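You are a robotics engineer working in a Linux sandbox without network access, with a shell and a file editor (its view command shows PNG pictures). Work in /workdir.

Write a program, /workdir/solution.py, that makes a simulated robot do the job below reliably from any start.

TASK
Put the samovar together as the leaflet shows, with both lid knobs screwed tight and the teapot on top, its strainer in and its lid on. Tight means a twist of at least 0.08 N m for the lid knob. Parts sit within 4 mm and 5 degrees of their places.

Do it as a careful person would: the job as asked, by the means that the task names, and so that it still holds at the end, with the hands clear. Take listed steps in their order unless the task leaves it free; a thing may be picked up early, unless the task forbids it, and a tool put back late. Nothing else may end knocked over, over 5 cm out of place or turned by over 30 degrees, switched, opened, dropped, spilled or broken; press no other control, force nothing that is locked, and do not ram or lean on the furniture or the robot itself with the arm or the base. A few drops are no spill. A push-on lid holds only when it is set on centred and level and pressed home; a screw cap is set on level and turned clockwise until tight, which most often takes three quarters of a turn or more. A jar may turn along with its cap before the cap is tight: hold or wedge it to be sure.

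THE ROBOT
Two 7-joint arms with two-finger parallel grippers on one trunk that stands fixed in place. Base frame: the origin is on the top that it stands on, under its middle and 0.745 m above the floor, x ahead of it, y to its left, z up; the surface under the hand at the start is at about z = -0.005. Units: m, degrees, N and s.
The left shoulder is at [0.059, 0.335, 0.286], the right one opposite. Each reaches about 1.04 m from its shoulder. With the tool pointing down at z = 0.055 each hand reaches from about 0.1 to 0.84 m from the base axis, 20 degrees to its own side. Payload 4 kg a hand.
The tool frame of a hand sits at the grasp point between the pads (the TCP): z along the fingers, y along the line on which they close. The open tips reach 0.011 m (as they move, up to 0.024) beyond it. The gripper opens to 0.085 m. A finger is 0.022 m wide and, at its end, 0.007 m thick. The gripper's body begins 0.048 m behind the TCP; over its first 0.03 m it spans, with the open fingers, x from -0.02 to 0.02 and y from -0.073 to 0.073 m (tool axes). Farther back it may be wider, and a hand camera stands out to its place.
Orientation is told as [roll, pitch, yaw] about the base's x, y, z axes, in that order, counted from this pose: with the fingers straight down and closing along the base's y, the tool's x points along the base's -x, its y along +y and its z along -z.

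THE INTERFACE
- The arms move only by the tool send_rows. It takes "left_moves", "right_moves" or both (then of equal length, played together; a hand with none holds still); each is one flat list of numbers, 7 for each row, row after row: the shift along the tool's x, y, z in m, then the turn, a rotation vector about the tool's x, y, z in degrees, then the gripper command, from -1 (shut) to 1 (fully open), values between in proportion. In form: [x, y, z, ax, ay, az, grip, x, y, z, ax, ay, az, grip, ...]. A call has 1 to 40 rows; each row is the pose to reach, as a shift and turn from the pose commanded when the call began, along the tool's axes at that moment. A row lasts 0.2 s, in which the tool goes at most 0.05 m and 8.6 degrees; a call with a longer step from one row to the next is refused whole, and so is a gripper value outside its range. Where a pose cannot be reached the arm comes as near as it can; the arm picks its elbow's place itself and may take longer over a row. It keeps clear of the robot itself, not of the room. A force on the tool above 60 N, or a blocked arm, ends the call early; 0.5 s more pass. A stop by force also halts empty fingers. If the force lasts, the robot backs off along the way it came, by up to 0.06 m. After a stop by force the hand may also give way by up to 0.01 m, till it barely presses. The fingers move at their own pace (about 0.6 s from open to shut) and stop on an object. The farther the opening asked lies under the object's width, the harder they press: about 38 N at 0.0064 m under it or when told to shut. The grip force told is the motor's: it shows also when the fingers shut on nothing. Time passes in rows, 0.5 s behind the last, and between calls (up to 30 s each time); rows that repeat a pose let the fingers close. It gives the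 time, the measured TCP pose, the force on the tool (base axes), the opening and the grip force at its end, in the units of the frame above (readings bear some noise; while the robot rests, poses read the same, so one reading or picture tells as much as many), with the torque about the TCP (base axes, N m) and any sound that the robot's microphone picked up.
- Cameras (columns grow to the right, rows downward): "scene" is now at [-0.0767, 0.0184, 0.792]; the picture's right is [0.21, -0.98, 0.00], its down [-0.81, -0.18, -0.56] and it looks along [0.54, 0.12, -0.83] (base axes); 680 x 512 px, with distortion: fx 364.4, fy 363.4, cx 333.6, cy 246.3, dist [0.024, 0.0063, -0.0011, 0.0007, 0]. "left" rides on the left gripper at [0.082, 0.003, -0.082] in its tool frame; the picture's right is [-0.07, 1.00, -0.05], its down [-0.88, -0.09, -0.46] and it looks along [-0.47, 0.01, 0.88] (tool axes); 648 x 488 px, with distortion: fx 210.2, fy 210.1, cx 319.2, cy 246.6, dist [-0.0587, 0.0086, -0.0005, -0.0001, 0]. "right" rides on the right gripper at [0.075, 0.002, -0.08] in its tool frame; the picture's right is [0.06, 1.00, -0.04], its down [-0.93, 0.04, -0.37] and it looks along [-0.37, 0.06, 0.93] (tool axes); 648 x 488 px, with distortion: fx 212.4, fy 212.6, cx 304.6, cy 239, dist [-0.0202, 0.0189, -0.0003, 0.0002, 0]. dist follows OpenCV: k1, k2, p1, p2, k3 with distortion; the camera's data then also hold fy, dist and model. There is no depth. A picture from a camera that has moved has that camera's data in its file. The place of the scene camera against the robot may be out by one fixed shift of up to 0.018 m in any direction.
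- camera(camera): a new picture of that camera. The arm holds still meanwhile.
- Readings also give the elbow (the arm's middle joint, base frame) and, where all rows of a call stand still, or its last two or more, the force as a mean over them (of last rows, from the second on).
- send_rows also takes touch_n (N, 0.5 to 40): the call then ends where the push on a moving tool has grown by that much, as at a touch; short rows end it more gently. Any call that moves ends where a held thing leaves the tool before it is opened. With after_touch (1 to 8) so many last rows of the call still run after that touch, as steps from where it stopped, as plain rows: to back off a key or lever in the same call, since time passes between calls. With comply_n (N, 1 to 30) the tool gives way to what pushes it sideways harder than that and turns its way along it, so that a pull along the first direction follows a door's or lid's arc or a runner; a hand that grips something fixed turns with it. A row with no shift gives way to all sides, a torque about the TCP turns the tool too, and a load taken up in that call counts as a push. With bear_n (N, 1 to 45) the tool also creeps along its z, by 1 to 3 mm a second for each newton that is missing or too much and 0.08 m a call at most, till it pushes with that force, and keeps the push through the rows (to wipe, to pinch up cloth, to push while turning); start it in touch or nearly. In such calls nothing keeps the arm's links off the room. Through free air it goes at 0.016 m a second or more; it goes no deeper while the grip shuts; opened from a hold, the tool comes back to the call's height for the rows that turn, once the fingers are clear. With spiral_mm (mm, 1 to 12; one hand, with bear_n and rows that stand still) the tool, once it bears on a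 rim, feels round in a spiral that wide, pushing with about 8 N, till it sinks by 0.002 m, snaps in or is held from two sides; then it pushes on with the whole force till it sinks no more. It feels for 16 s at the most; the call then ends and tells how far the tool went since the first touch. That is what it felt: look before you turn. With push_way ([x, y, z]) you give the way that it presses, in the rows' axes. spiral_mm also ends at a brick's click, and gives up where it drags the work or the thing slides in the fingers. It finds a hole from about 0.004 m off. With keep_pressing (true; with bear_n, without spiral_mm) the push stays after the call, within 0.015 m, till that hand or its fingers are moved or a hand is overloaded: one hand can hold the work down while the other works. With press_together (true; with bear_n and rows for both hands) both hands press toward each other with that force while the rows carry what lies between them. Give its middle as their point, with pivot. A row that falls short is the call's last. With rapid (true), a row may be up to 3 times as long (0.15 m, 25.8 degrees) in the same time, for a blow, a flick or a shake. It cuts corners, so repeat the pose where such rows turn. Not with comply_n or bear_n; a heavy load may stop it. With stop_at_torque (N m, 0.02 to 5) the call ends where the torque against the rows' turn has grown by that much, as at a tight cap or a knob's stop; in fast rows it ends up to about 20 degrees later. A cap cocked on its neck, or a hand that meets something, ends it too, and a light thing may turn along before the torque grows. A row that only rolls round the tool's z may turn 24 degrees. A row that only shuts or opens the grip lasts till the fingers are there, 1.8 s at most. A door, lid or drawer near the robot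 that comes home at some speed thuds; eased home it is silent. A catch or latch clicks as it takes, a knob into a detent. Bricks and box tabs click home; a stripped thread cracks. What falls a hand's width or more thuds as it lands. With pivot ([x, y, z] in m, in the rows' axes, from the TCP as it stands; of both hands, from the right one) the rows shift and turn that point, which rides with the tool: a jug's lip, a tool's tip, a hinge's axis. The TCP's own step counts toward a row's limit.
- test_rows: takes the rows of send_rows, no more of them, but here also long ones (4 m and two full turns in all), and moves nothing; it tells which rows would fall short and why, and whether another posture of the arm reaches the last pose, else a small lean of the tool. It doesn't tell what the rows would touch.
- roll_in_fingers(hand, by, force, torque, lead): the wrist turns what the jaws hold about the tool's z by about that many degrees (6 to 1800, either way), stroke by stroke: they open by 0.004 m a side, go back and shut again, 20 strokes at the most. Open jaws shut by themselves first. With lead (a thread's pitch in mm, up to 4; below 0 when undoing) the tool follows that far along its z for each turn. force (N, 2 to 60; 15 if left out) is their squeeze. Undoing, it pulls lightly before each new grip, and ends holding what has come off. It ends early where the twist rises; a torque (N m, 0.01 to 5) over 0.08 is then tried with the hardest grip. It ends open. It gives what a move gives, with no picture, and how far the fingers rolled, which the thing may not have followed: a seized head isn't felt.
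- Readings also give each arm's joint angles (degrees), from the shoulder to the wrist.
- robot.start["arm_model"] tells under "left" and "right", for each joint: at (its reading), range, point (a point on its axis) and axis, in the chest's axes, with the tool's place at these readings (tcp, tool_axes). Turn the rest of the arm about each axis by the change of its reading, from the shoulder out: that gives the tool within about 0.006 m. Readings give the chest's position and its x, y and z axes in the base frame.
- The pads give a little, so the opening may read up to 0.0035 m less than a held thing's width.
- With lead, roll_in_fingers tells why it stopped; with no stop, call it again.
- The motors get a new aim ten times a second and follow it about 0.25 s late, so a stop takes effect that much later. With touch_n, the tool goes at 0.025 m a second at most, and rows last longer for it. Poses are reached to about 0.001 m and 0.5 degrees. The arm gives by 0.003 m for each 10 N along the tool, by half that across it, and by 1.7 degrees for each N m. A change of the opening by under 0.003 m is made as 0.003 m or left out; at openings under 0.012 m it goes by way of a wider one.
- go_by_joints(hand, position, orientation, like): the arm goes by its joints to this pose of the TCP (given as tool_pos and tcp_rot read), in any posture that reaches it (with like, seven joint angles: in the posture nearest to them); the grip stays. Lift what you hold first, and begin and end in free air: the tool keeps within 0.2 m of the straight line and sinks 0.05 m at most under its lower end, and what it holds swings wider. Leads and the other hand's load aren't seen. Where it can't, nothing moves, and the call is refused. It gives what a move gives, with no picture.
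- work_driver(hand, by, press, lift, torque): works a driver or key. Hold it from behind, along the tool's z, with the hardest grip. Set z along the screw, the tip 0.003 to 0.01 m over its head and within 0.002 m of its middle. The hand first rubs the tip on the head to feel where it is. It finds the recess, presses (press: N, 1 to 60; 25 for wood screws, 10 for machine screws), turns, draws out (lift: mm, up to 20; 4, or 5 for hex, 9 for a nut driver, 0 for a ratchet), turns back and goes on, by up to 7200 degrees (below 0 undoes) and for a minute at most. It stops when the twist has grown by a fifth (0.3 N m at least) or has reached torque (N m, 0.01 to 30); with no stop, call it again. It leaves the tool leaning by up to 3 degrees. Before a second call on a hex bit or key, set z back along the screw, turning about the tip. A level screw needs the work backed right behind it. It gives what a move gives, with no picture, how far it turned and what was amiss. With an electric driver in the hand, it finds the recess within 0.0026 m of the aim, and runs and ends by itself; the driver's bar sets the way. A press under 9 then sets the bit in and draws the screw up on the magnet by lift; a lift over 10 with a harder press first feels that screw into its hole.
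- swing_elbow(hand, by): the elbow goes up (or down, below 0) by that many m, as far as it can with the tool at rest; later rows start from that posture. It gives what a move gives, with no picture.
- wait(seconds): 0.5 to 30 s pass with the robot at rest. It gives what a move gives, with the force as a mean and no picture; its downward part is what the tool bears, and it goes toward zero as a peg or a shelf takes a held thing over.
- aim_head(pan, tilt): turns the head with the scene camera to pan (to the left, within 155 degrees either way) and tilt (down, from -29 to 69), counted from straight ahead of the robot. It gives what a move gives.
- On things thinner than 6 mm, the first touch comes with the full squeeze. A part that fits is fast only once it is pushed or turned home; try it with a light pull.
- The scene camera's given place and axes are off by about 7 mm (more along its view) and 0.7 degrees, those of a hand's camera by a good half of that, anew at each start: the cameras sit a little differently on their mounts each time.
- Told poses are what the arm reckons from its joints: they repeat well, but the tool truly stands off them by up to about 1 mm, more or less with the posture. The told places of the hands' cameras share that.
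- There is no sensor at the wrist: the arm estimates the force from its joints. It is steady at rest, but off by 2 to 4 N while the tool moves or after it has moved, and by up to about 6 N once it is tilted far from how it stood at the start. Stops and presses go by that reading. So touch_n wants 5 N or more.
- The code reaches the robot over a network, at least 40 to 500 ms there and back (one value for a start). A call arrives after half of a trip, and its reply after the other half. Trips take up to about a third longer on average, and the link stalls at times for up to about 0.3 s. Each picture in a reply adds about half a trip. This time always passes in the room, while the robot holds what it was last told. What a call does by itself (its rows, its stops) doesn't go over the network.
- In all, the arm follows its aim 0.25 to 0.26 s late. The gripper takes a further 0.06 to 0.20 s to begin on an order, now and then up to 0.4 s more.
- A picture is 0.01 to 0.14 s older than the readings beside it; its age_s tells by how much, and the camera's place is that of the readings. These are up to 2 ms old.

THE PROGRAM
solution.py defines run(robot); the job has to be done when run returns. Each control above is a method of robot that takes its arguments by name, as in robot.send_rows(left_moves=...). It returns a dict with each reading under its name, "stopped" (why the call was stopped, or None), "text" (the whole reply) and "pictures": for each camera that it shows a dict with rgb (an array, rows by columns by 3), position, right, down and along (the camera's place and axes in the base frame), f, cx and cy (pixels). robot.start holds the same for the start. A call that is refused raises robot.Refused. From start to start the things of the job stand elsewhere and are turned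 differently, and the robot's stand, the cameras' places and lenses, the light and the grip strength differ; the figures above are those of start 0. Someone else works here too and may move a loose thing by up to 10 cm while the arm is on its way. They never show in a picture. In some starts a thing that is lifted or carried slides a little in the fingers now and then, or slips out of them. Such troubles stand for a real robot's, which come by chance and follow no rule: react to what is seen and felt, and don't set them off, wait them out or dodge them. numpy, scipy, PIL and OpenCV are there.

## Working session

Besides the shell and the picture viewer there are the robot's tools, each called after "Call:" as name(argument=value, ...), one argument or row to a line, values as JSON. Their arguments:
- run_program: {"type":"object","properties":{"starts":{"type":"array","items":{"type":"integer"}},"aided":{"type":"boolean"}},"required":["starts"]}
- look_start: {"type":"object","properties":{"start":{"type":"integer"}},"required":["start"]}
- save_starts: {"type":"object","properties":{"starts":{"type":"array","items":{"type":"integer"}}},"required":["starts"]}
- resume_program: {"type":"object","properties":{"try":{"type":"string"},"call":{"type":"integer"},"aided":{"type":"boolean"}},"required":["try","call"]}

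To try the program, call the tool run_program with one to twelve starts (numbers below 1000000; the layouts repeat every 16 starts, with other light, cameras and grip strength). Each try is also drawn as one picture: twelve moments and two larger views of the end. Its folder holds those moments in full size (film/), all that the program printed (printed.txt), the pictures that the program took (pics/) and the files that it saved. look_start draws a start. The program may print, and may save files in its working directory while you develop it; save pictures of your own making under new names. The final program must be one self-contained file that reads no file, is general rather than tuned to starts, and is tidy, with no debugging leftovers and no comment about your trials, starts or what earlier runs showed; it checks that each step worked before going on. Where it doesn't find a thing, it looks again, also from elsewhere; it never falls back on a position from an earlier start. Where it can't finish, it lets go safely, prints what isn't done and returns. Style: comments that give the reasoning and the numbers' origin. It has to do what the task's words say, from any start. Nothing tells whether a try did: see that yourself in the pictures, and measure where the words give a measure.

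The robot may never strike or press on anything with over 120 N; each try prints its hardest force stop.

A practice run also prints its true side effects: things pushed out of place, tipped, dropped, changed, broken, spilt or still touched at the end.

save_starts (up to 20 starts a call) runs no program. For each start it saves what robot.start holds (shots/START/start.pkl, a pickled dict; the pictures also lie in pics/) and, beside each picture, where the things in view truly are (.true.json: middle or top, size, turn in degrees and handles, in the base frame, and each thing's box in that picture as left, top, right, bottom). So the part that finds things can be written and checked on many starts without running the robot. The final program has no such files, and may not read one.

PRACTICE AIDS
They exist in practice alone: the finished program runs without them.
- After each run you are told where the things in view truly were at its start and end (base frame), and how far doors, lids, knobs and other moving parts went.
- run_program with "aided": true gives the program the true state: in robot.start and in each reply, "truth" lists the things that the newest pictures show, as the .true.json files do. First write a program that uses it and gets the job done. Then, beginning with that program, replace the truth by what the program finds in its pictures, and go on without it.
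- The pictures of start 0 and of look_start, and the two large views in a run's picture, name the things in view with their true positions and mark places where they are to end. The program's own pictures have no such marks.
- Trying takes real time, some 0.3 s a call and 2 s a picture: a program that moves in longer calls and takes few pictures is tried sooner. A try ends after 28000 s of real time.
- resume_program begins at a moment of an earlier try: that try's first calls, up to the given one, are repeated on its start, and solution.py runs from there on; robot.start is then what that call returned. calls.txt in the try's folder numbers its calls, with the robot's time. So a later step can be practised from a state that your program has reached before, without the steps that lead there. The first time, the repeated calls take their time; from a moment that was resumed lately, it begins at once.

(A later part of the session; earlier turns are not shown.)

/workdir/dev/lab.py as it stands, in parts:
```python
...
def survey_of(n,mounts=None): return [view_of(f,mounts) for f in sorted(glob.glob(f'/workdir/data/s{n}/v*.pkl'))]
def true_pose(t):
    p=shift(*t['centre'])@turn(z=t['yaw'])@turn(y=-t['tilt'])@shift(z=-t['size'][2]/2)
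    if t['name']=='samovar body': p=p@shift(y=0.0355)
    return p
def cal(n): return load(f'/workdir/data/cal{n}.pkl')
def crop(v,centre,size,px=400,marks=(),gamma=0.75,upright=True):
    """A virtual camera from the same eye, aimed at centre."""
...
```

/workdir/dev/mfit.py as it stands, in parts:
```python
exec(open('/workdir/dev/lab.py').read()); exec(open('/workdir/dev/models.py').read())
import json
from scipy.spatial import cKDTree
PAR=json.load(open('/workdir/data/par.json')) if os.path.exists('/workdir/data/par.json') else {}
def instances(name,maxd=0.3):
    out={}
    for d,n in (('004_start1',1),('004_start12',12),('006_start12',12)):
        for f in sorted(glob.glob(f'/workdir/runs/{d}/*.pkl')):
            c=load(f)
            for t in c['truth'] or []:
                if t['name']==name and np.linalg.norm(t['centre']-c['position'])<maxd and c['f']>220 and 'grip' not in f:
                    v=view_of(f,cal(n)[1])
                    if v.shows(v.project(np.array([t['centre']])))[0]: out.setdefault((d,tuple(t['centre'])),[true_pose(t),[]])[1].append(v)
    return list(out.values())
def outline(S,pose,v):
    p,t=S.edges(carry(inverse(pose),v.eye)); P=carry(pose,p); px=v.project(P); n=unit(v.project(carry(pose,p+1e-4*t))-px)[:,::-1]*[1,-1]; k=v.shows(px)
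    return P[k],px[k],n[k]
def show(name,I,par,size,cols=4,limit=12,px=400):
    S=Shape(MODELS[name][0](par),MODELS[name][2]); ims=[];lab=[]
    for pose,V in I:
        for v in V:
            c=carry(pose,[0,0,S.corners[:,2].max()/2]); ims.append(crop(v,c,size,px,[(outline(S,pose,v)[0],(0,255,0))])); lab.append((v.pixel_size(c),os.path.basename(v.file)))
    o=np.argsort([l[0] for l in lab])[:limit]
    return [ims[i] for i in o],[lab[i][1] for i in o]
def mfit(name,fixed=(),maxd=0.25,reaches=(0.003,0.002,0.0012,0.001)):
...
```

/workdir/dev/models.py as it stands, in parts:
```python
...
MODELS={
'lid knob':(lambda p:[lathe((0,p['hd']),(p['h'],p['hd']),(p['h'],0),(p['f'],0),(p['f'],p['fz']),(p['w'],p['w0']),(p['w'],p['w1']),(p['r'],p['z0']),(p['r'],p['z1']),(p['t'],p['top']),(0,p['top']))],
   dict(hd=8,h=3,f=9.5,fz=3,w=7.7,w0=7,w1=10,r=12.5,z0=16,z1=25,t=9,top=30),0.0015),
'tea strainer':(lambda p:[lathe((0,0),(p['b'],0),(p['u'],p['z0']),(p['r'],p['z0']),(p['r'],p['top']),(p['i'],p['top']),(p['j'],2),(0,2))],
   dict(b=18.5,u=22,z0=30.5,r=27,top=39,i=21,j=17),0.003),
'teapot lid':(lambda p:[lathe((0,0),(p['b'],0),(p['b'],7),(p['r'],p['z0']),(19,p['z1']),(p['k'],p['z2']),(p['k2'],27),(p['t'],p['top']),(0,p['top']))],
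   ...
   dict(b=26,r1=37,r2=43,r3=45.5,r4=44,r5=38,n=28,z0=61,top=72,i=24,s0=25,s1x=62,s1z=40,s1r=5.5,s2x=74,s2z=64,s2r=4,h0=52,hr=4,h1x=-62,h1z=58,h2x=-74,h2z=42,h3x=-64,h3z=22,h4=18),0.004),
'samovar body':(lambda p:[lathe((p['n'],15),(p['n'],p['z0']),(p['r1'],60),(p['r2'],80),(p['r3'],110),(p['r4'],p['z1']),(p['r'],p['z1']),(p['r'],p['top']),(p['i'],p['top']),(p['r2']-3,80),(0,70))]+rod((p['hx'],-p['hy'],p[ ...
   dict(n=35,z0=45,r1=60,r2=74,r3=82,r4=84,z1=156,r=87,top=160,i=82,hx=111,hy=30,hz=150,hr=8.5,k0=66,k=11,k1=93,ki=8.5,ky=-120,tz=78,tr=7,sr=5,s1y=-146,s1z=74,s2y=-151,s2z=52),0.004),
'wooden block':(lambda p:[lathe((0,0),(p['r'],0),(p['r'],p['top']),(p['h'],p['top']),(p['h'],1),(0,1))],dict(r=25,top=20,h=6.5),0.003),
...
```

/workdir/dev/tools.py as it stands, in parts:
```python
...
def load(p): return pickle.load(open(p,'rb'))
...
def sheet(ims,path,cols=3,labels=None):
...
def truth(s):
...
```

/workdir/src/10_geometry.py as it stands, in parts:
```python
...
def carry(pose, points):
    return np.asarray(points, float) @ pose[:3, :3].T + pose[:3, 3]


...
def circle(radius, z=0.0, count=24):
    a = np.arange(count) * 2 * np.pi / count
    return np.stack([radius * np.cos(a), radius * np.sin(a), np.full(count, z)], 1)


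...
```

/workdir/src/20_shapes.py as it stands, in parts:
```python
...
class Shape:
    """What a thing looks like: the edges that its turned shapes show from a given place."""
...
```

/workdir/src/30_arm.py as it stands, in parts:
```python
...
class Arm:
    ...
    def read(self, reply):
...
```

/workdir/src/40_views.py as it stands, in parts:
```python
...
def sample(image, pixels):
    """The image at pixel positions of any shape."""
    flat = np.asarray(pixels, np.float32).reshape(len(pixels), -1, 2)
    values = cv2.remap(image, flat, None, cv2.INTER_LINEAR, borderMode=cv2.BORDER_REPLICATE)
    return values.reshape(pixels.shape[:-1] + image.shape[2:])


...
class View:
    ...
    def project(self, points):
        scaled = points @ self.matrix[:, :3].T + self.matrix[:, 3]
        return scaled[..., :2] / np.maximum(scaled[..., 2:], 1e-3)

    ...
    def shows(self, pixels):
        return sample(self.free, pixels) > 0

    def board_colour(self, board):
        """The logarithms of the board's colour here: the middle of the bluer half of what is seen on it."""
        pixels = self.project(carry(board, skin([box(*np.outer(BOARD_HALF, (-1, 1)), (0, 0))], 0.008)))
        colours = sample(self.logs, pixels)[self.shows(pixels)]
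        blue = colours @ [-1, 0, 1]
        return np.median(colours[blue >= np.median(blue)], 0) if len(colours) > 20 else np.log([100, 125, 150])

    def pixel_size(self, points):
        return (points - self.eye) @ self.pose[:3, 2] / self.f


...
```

View /workdir/start0/pics/000_scene.png

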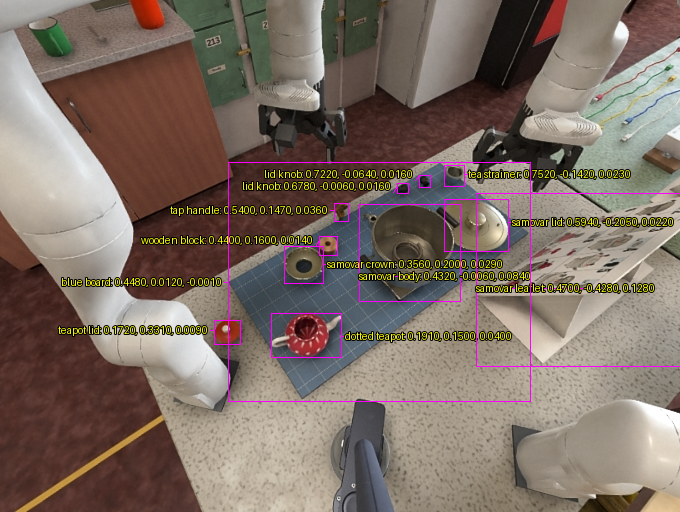

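```bash
cd /workdir && sed -i "s/for d,n in (('004_start1',1),('004_start12',12),('006_start12',12)):/for d,n in RUNS:/; s/and c\['f'\]>220 and/and c['f']>FMIN and/" dev/mfit.py && sed -i "s/^def instances/RUNS=eval(os.environ.get('RUNS',\"(('004_start1',1),('004_start12',12),('006_start12',12))\")); FMIN=float(os.environ.get('FMIN',220))\ndef instances/" dev/mfit.py && FMIN=100 RUNS="(('007_start14',14),('014_start14',14),('004_start1',1),('004_start12',12))" timeout 500 python3 - <<'E'
import sys; sys.argv=['x']
__name__='m'
exec(open('/workdir/dev/mfit.py').read())
I=instances('samovar lid',0.3); print([(p[:3,3],len(v),[x.f for x in v][:1]) for p,v in I])
a,b=show('samovar lid',[(p,v[::max(1,len(v)//3)]) for p,v in I],PAR['samovar lid'],0.22,limit=9,px=530)
sheet(a,'/workdir/tmp/a.png',cols=3,labels=b)
E
```

```text
[(array([ 0.376, -0.008,  0.156]), 9, [221.4]), (array([ 0.376, -0.007,  0.156]), 2, [221.4]), (array([ 0.547, -0.178,  0.003]), 2, [221.4]), (array([ 0.547, -0.178,  0.043]), 1, [221.4]), (array([ 0.376, -0.008,  0.178]), 1, [221.4]), (array([ 0.377, -0.009,  0.156]), 7, [221.4]), (array([ 0.375, -0.008,  0.156]), 1, [221.4]), (array([ 0.376, -0.008,  0.156]), 2, [221.4])]
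```

View /workdir/tmp/a.png

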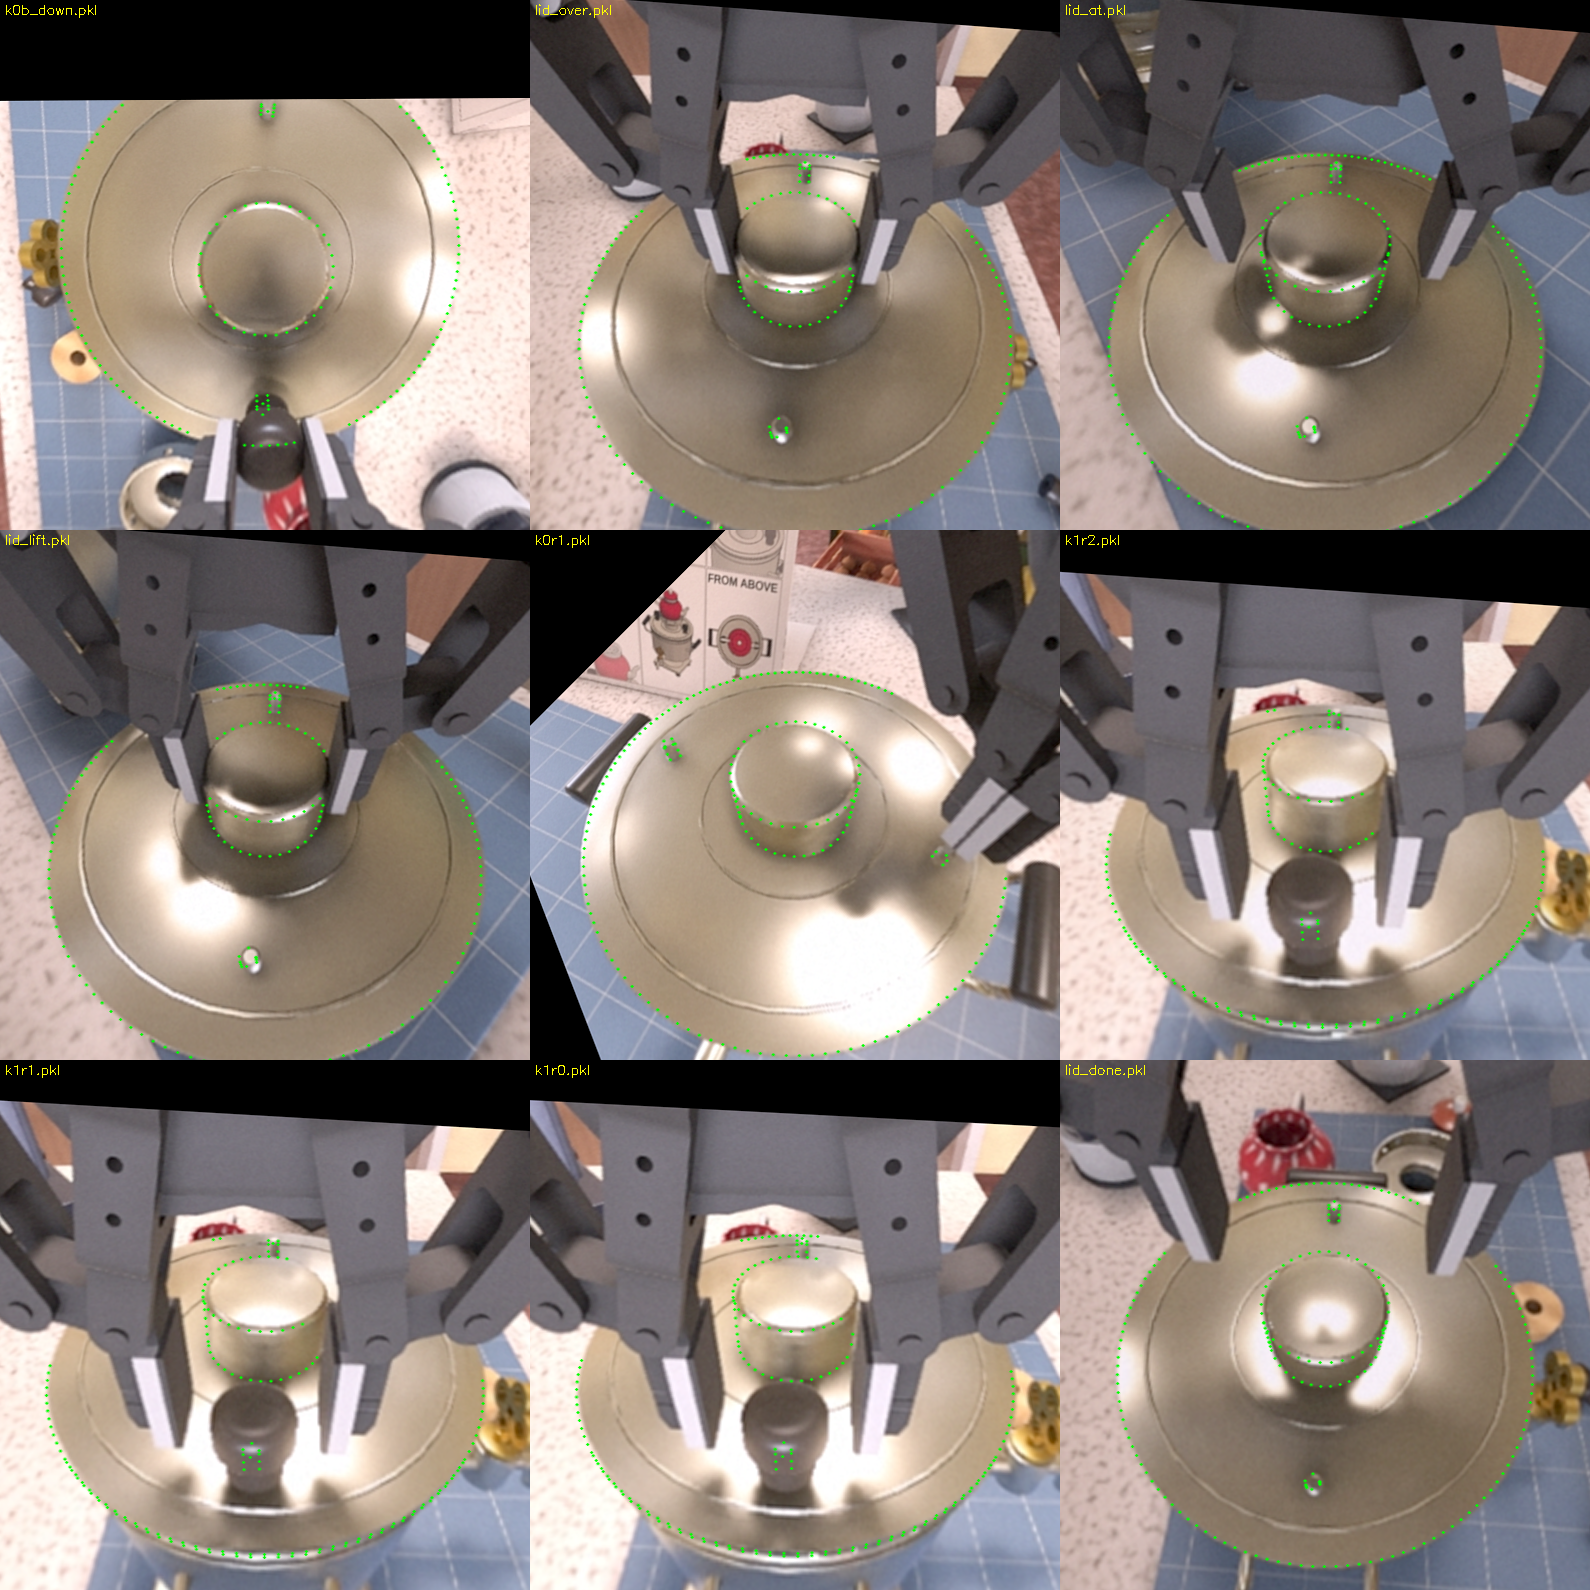

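```bash
cd /workdir && FMIN=100 RUNS="(('007_start14',14),('014_start14',14))" timeout 550 python3 - <<'E'
import sys; sys.argv=['x']
__name__='m'
exec(open('/workdir/dev/mfit.py').read())
_i=instances
def instances(name,maxd=0.3):
    I=[(p,[v for v in V if any(k in v.file for k in ('lid_','k0r1','k0b_over','crown_over'))]) for p,V in _i(name,maxd)]
    return [i for i in I if i[1]]
I,par=mfit('samovar lid',('m','z1'),0.3)
ims=[];lab=[]
S=Shape(MODELS['samovar body'][0](PAR['samovar body']),0.004)
for n in (1,12,5):
    B,M,_=cal(n); V=survey_of(n,M); t=truth(n)['samovar body'][0]; P=true_pose(t)
    V=sorted(V,key=lambda v:v.pixel_size(P[:3,3]))
    for v in [v for v in V if v.shows(v.project(carry(P,[[0,0,0.16]])))[0]][:3]:
        ims.append(crop(v,carry(P,[0,-0.02,0.1]),0.33,530,[(outline(S,P,v)[0],(0,255,0))])); lab.append(v.file[-12:])
sheet(ims,'/workdir/tmp/a.png',cols=3,labels=lab)
E
```

```text
samovar lid {'r': 87.7, 'z0': 10.7, 'm': 76.0, 'z1': 10.0, 'c': 23.8, 'z2': 10.9, 'top': 34.9, 's': 61.6, 'sr': 2.1, 'sz': 22.1} 
 [[0.8, 0.8, 0.0, -0.6], [0.8, -0.0, 0.0, 0.6], [0.8, 0.1, 0.1, 0.2], [0.7, 0.0, 0.3, 0.2], [0.5, 0.8, -0.4, -0.5], [0.5, 0.5, -0.0, -0.3]] 0.1800179865867181 [1, 2, 2, 1, 1, 2]
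```

View /workdir/tmp/a.png

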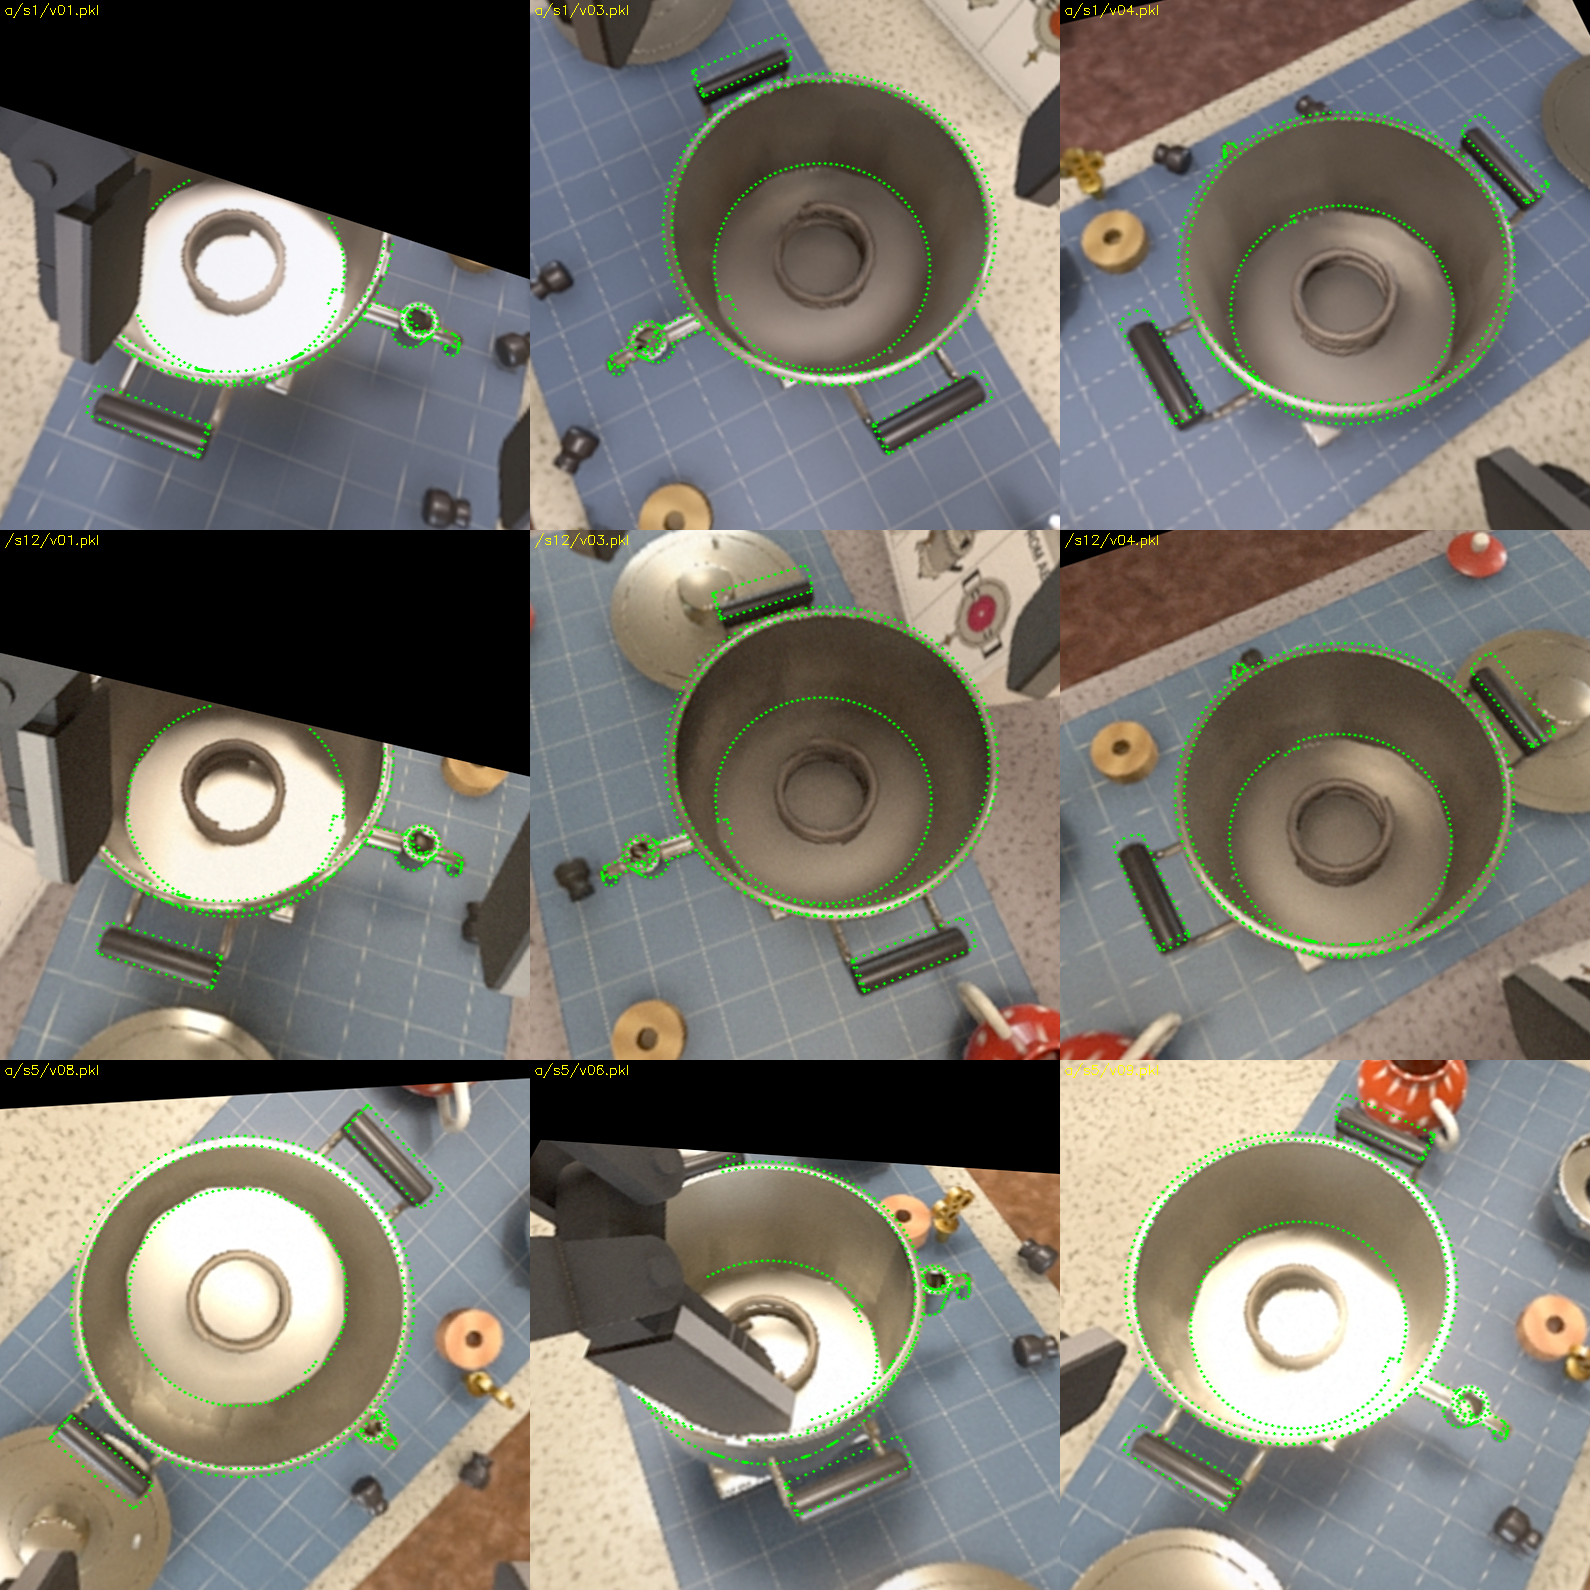

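```bash
cd /workdir && python3 - <<'E'
import re,json
s=open('dev/models.py').read()
s=s.replace("(p['r2']-3,80),(0,70))]+rod((p['hx']","(p['fr'],p['fz']),(0,p['fz']))]+rod((p['hx']").replace("dict(n=35,z0=45,","dict(fr=71,fz=73,n=35,z0=45,").replace("rod((0,-65,p['tz']","rod((0,-73,p['tz']")
open('dev/models.py','w').write(s)
P=json.load(open('data/par.json')); P['samovar body'].update(hz=140,top=159,z1=154,hx=111); json.dump(P,open('data/par.json','w'))
E
timeout 570 python3 - <<'E'
import sys; sys.argv=['x']
__name__='m'
exec(open('/workdir/dev/mfit.py').read())
_i=instances
def instances(name,maxd=0.3):
    I=[]
    for n in (1,12,5,7):
        B,M,_=cal(n); V=survey_of(n,M); t=truth(n)['samovar body'][0]; P=true_pose(t)
        for cam in('left','right'):
            U=[v for v in V if v.camera==cam and v.f>240 and v.shows(v.project(carry(P,[[0,0,0.16]])))[0]]
            if U: I.append((P,U))
    return I+[(p,V[:3]) for p,V in _i(name,0.3)[:1]]
I,par=mfit('samovar body',('n','z0'),0.3,(0.004,0.002,0.0012))
a,b=show('samovar body',I,par,0.33,limit=6,px=530)
sheet(a,'/workdir/tmp/a.png',cols=3,labels=b)
E
```

```text
samovar body {'fr': 74.2, 'fz': 67.0, 'n': 35.6, 'z0': 44.7, 'r1': 70.6, 'r2': 80.5, 'r3': 80.6, 'r4': 85.5, 'z1': 153.8, 'r': 86.4, 'top': 159.1, 'i': 82.7, 'hx': 112.0, 'hy': 28.8, 'hz': 138.8, 'hr': 7.5, 'k0': 65.4, 'k': 11.4, 'k1': 92.2, 'ki': 8.2, 'ky': -121.5, 'tz': 81.2, 'tr': 5.7, 'sr': 4.8, 's1y': -147.8, 's1z': 79.4, 's2y': -152.4, 's2z': 56.4} 
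 [[0.2, -0.6, -0.9, 0.5], [-0.9, 0.2, -0.4, -0.5], [0.4, -0.5, -0.9, 0.3], [-0.2, 0.1, 0.4, -0.7]] 0.39300520472744005 [4, 4, 4, 1]
```

View /workdir/tmp/a.png

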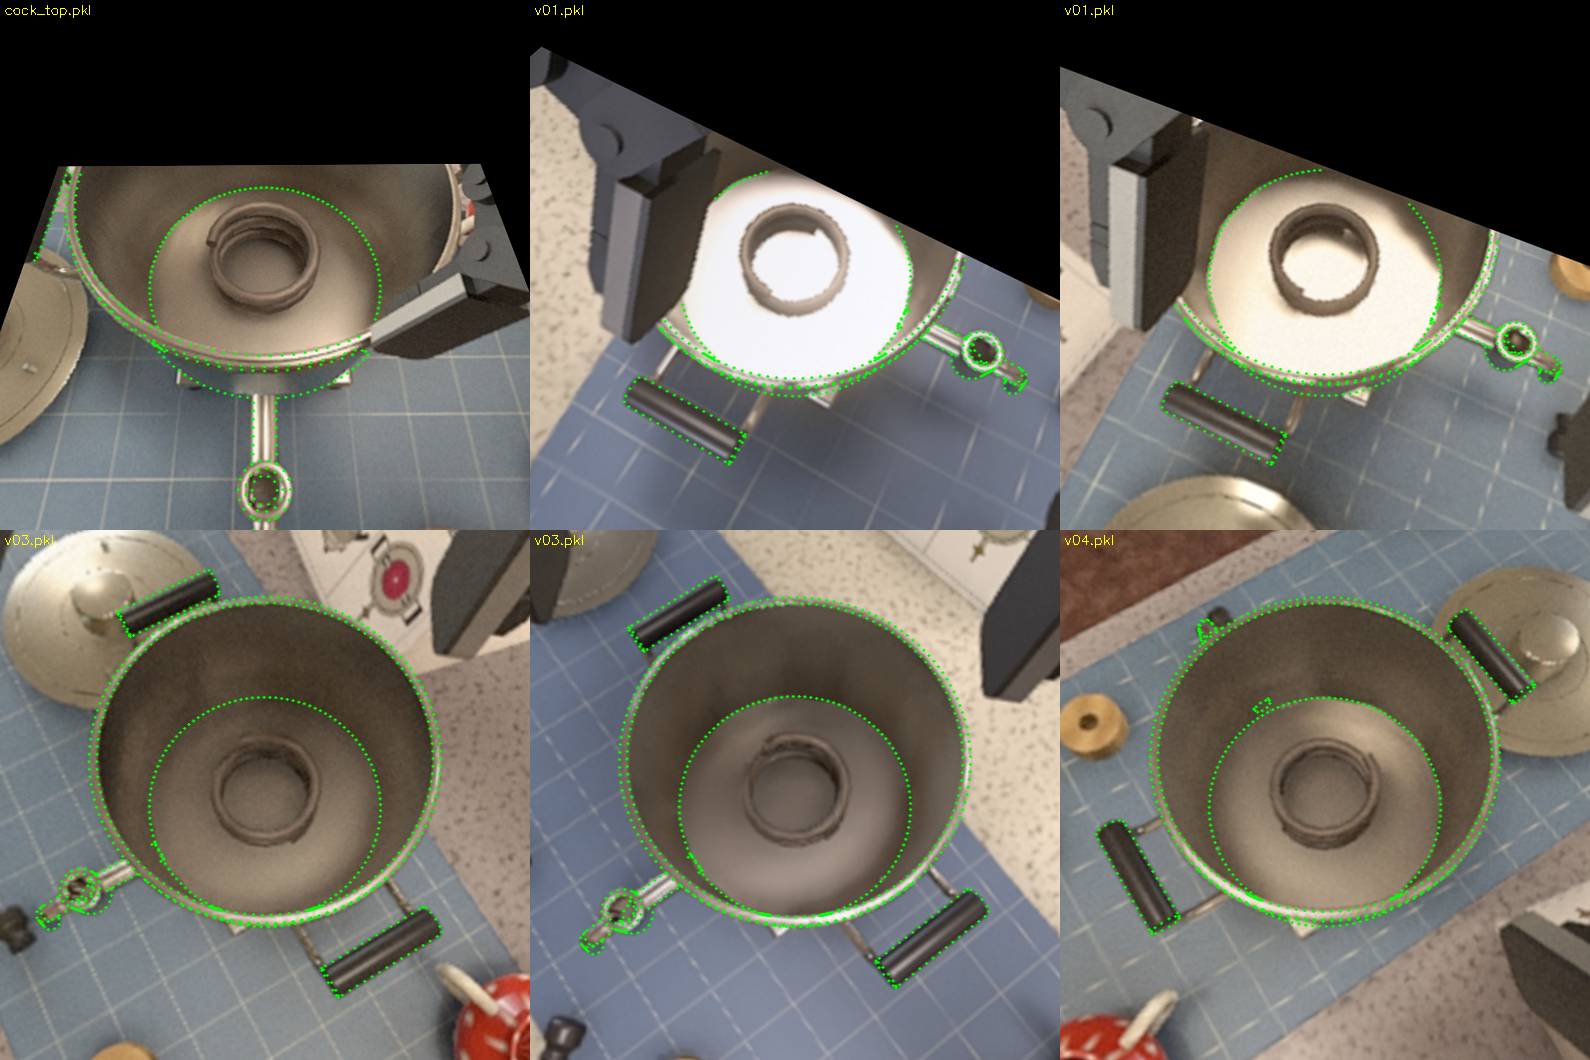

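```bash
cd /workdir && for r in 008 009 010 011 012 013 014 015; do echo == $r; grep -n -i "roll" runs/${r}_start14/calls.txt | cut -c1-170 | head -5; grep -i "rolled" runs/${r}_start14/printed.txt | sed 's/.*\] \(None\|the\)/\1/' | cut -c1-170 | head -4; done; grep -A1 -i "roll" runs/014_start14/calls.txt | cut -c1-100 | head -12
python3 - <<'E'
exec(open('/workdir/dev/lab.py').read())
import collections
T=collections.defaultdict(list)
for n in list(range(33))+[34,43,1007]:
    for k,v in truth(n).items():
        for t in v: T[k].append(round(t['tilt']))
for k,v in T.items():
    if any(v): print(k,collections.Counter(v))
E
```

```text
== 008
== 009
== 010
== 011
== 012
== 013
== 014
82:82 203.2 s roll_in_fingers
132:132 326.5 s roll_in_fingers
134:134 359.9 s roll_in_fingers
136:136 394.2 s roll_in_fingers
138:138 434.4 s roll_in_fingers
the grip shut on nothing {'heard': 'thud', 'fingers rolled': 0.0, 'strokes': 0}
fingers rolled: 0.0
None {'fingers rolled': 360.0, 'strokes': 4}
None {'fingers rolled': 360.0, 'strokes': 4}
== 015
121:121 311.2 s roll_in_fingers
130:130 335.7 s roll_in_fingers
132:132 344.8 s roll_in_fingers
134:134 348.1 s roll_in_fingers
136:136 351.1 s roll_in_fingers
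the twist at the wrist rose to the torque asked for {'fingers rolled': 22.0, 'strokes': 2}
the twist at the wrist rose to the torque asked for {'fingers rolled': 2.0, 'strokes': 2}
None {'fingers rolled': 120.0, 'strokes': 2}
the jaws are shut, and hold nothing {'fingers rolled': 0.0, 'strokes': 0}
82 203.2 s roll_in_fingers
83 203.6 s camera
--
132 326.5 s roll_in_fingers
133 327.0 s camera
134 359.9 s roll_in_fingers
135 360.3 s camera
136 394.2 s roll_in_fingers
137 394.7 s camera
138 434.4 s roll_in_fingers
139 434.9 s camera
lid knob Counter({90: 66, 109: 3, 180: 3})
teapot lid Counter({0: 33, 29: 3})
```

```bash
cd /workdir && timeout 500 python3 - <<'E'
exec(open('/workdir/dev/lab.py').read())
import collections
C=collections.defaultdict(list)
for n in range(16):
    B,M,_=cal(n); V=survey_of(n,M); bc=[v.board_colour(B) for v in V]
    T={(t['name'],tuple(t['centre'])):t for v in V for t in v.truth}
    items=[(t['name'],np.array(t['centre'])+[0,0,0.012*(t['name']=='tap handle')],min(t['size'][:2])*(0.2 if 'crown' not in t['name'] and 'teapot' not in t['name'] else 0.35)) for t in T.values() if t['name'] in('lid knob','tap handle','teapot lid','dotted teapot','tea strainer','samovar crown','samovar lid','wooden block')]
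    items+=[('table',carry(B,[0.1,0.25,-0.009]),0.02),('table',carry(B,[-0.15,-0.19,-0.009]),0.01),('board',carry(B,[-0.14,-0.03,0]),0.01)]
    for name,c,r in items:
        cols=[]
        for v,b in zip(V,bc):
            px=v.project(c+np.vstack([circle(r),circle(r/2)]))
            if v.shows(px).all(): cols.append(np.median(sample(v.logs,px),0)-b)
        if len(cols)>2:
            d=np.array(cols); C[name].append(np.median(np.c_[d.mean(1),d[:,0]-d[:,1],d[:,1]-d[:,2]],0))
for k,v in C.items(): print(f'{k:15s}',len(v),'light,r-g,g-b min',np.min(v,0).round(2),'med',np.median(v,0).round(2),'max',np.max(v,0).round(2))
E
```

```text
tap handle      16 light,r-g,g-b min [-0.5   0.26  0.4 ] med [-0.25  0.36  0.61] max [-0.17  0.42  0.92]
samovar lid     16 light,r-g,g-b min [-0.22  0.17  0.2 ] med [-0.01  0.19  0.28] max [0.26 0.23 0.31]
samovar crown   16 light,r-g,g-b min [-0.28  0.13  0.15] med [-0.07  0.2   0.25] max [0.13 0.22 0.35]
dotted teapot   16 light,r-g,g-b min [-0.68  0.81 -0.03] med [-0.5   1.01  0.54] max [-0.24  1.25  0.87]
tea strainer    16 light,r-g,g-b min [-0.22  0.1   0.14] med [-0.04  0.15  0.19] max [0.51 0.17 0.22]
teapot lid      16 light,r-g,g-b min [-0.26  0.61  0.  ] med [-0.18  0.8   0.33] max [0.2  1.07 0.48]
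lid knob        32 light,r-g,g-b min [-0.89  0.14  0.1 ] med [-0.59  0.17  0.18] max [-0.34  0.21  0.21]
wooden block    16 light,r-g,g-b min [-0.02  0.31  0.3 ] med [0.11 0.37 0.46] max [0.22 0.44 0.59]
table           32 light,r-g,g-b min [-0.21  0.13  0.14] med [0.43 0.18 0.21] max [0.56 0.23 0.32]
board           16 light,r-g,g-b min [-0.15 -0.02 -0.02] med [-0.05  0.    0.  ] max [0.03 0.01 0.02]
```

```bash
cd /workdir && timeout 500 python3 - <<'E'
exec(open('/workdir/dev/lab.py').read())
ims=[]
for n in (0,7):
    B,M,_=cal(n); V=survey_of(n,M); t=truth(n)['samovar leaflet'][0]; P=true_pose(t); print(t)
    c=carry(P,[0,0,0.13]); pts=carry(P,np.vstack([np.linspace([s*0.21,-0.0965,0],[s*0.21,0.027,0.265],20) for s in(-1,1)]+[np.linspace([-0.21,y,z],[0.21,y,z],30) for y,z in((-0.0965,0),(0.027,0.265),(0.0965,0))]))
    V=sorted(V,key=lambda v:-v.shows(v.project(pts)).mean())
    for v in V[:3]: ims.append(crop(v,c,0.65,480,[(pts,(0,255,0))],gamma=1.2))
sheet(ims,'/workdir/tmp/a.png',cols=3)
E
```

```text
{'name': 'samovar leaflet', 'centre': [0.47, -0.428, 0.128], 'size': [0.42, 0.193, 0.265], 'yaw': 136.0, 'tilt': 0, 'foot_top_z': [-0.005, 0.26], 'box': [-193, -130, 267, 370]}Traceback (most recent call last):
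  File "<stdin>", line 4, in <module>
KeyError: 'samovar leaflet'
```

View /workdir/tmp/a.png

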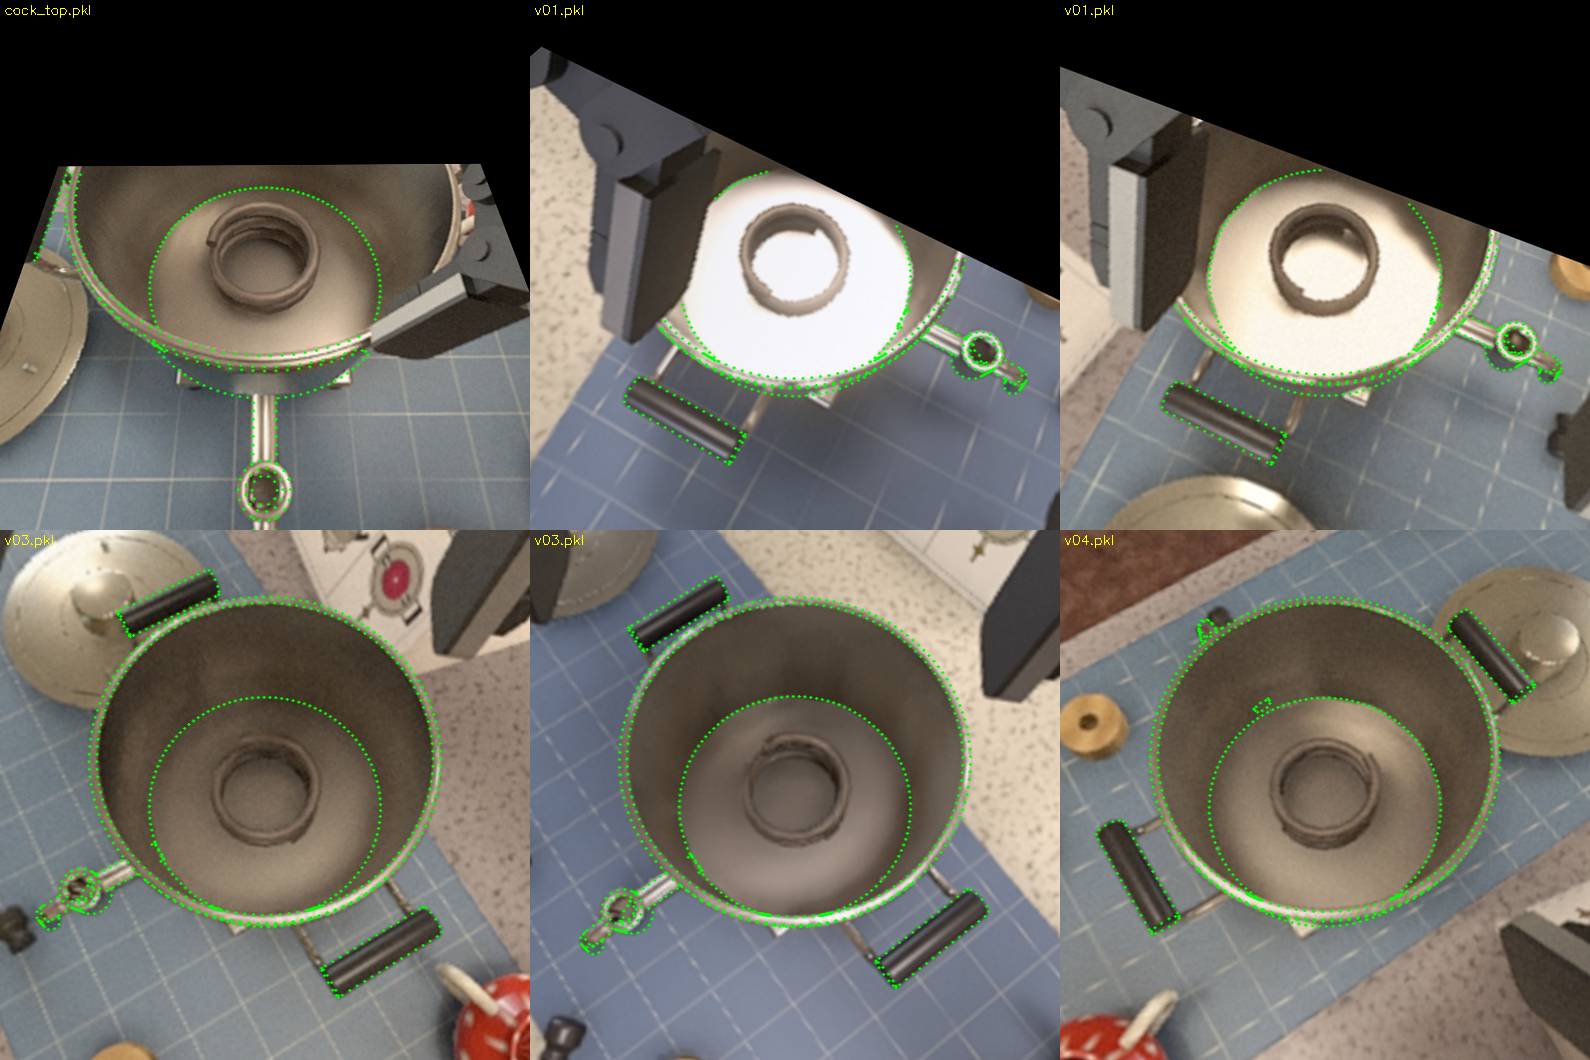

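```bash
cd /workdir && cat >> dev/lab.py <<'E'
def truths(V):
    T={(t['name'],tuple(t['centre'])):t for v in V for t in v.truth or []}; d={}
    for k in sorted(T): d.setdefault(k[0],[]).append(T[k])
    return d
E
timeout 500 python3 - <<'E'
exec(open('/workdir/dev/lab.py').read())
ims=[]
for n in (0,7):
    B,M,_=cal(n); V=survey_of(n,M); t=truths(V)['samovar leaflet'][0]; P=true_pose(t)
    c=carry(P,[0,0,0.13]); pts=carry(P,np.vstack([np.linspace([s*0.21,-0.0965,0],[s*0.21,0.027,0.265],20) for s in(-1,1)]+[np.linspace([-0.21,y,z],[0.21,y,z],30) for y,z in((-0.0965,0),(0.027,0.265),(0.0965,0))]))
    V=sorted(V,key=lambda v:-v.shows(v.project(pts)).mean())
    for v in V[:3]: ims.append(crop(v,c,0.65,480,[(pts,(0,255,0))],gamma=1.2))
sheet(ims,'/workdir/tmp/a.png',cols=3)
E
```

```text
(no output)
```

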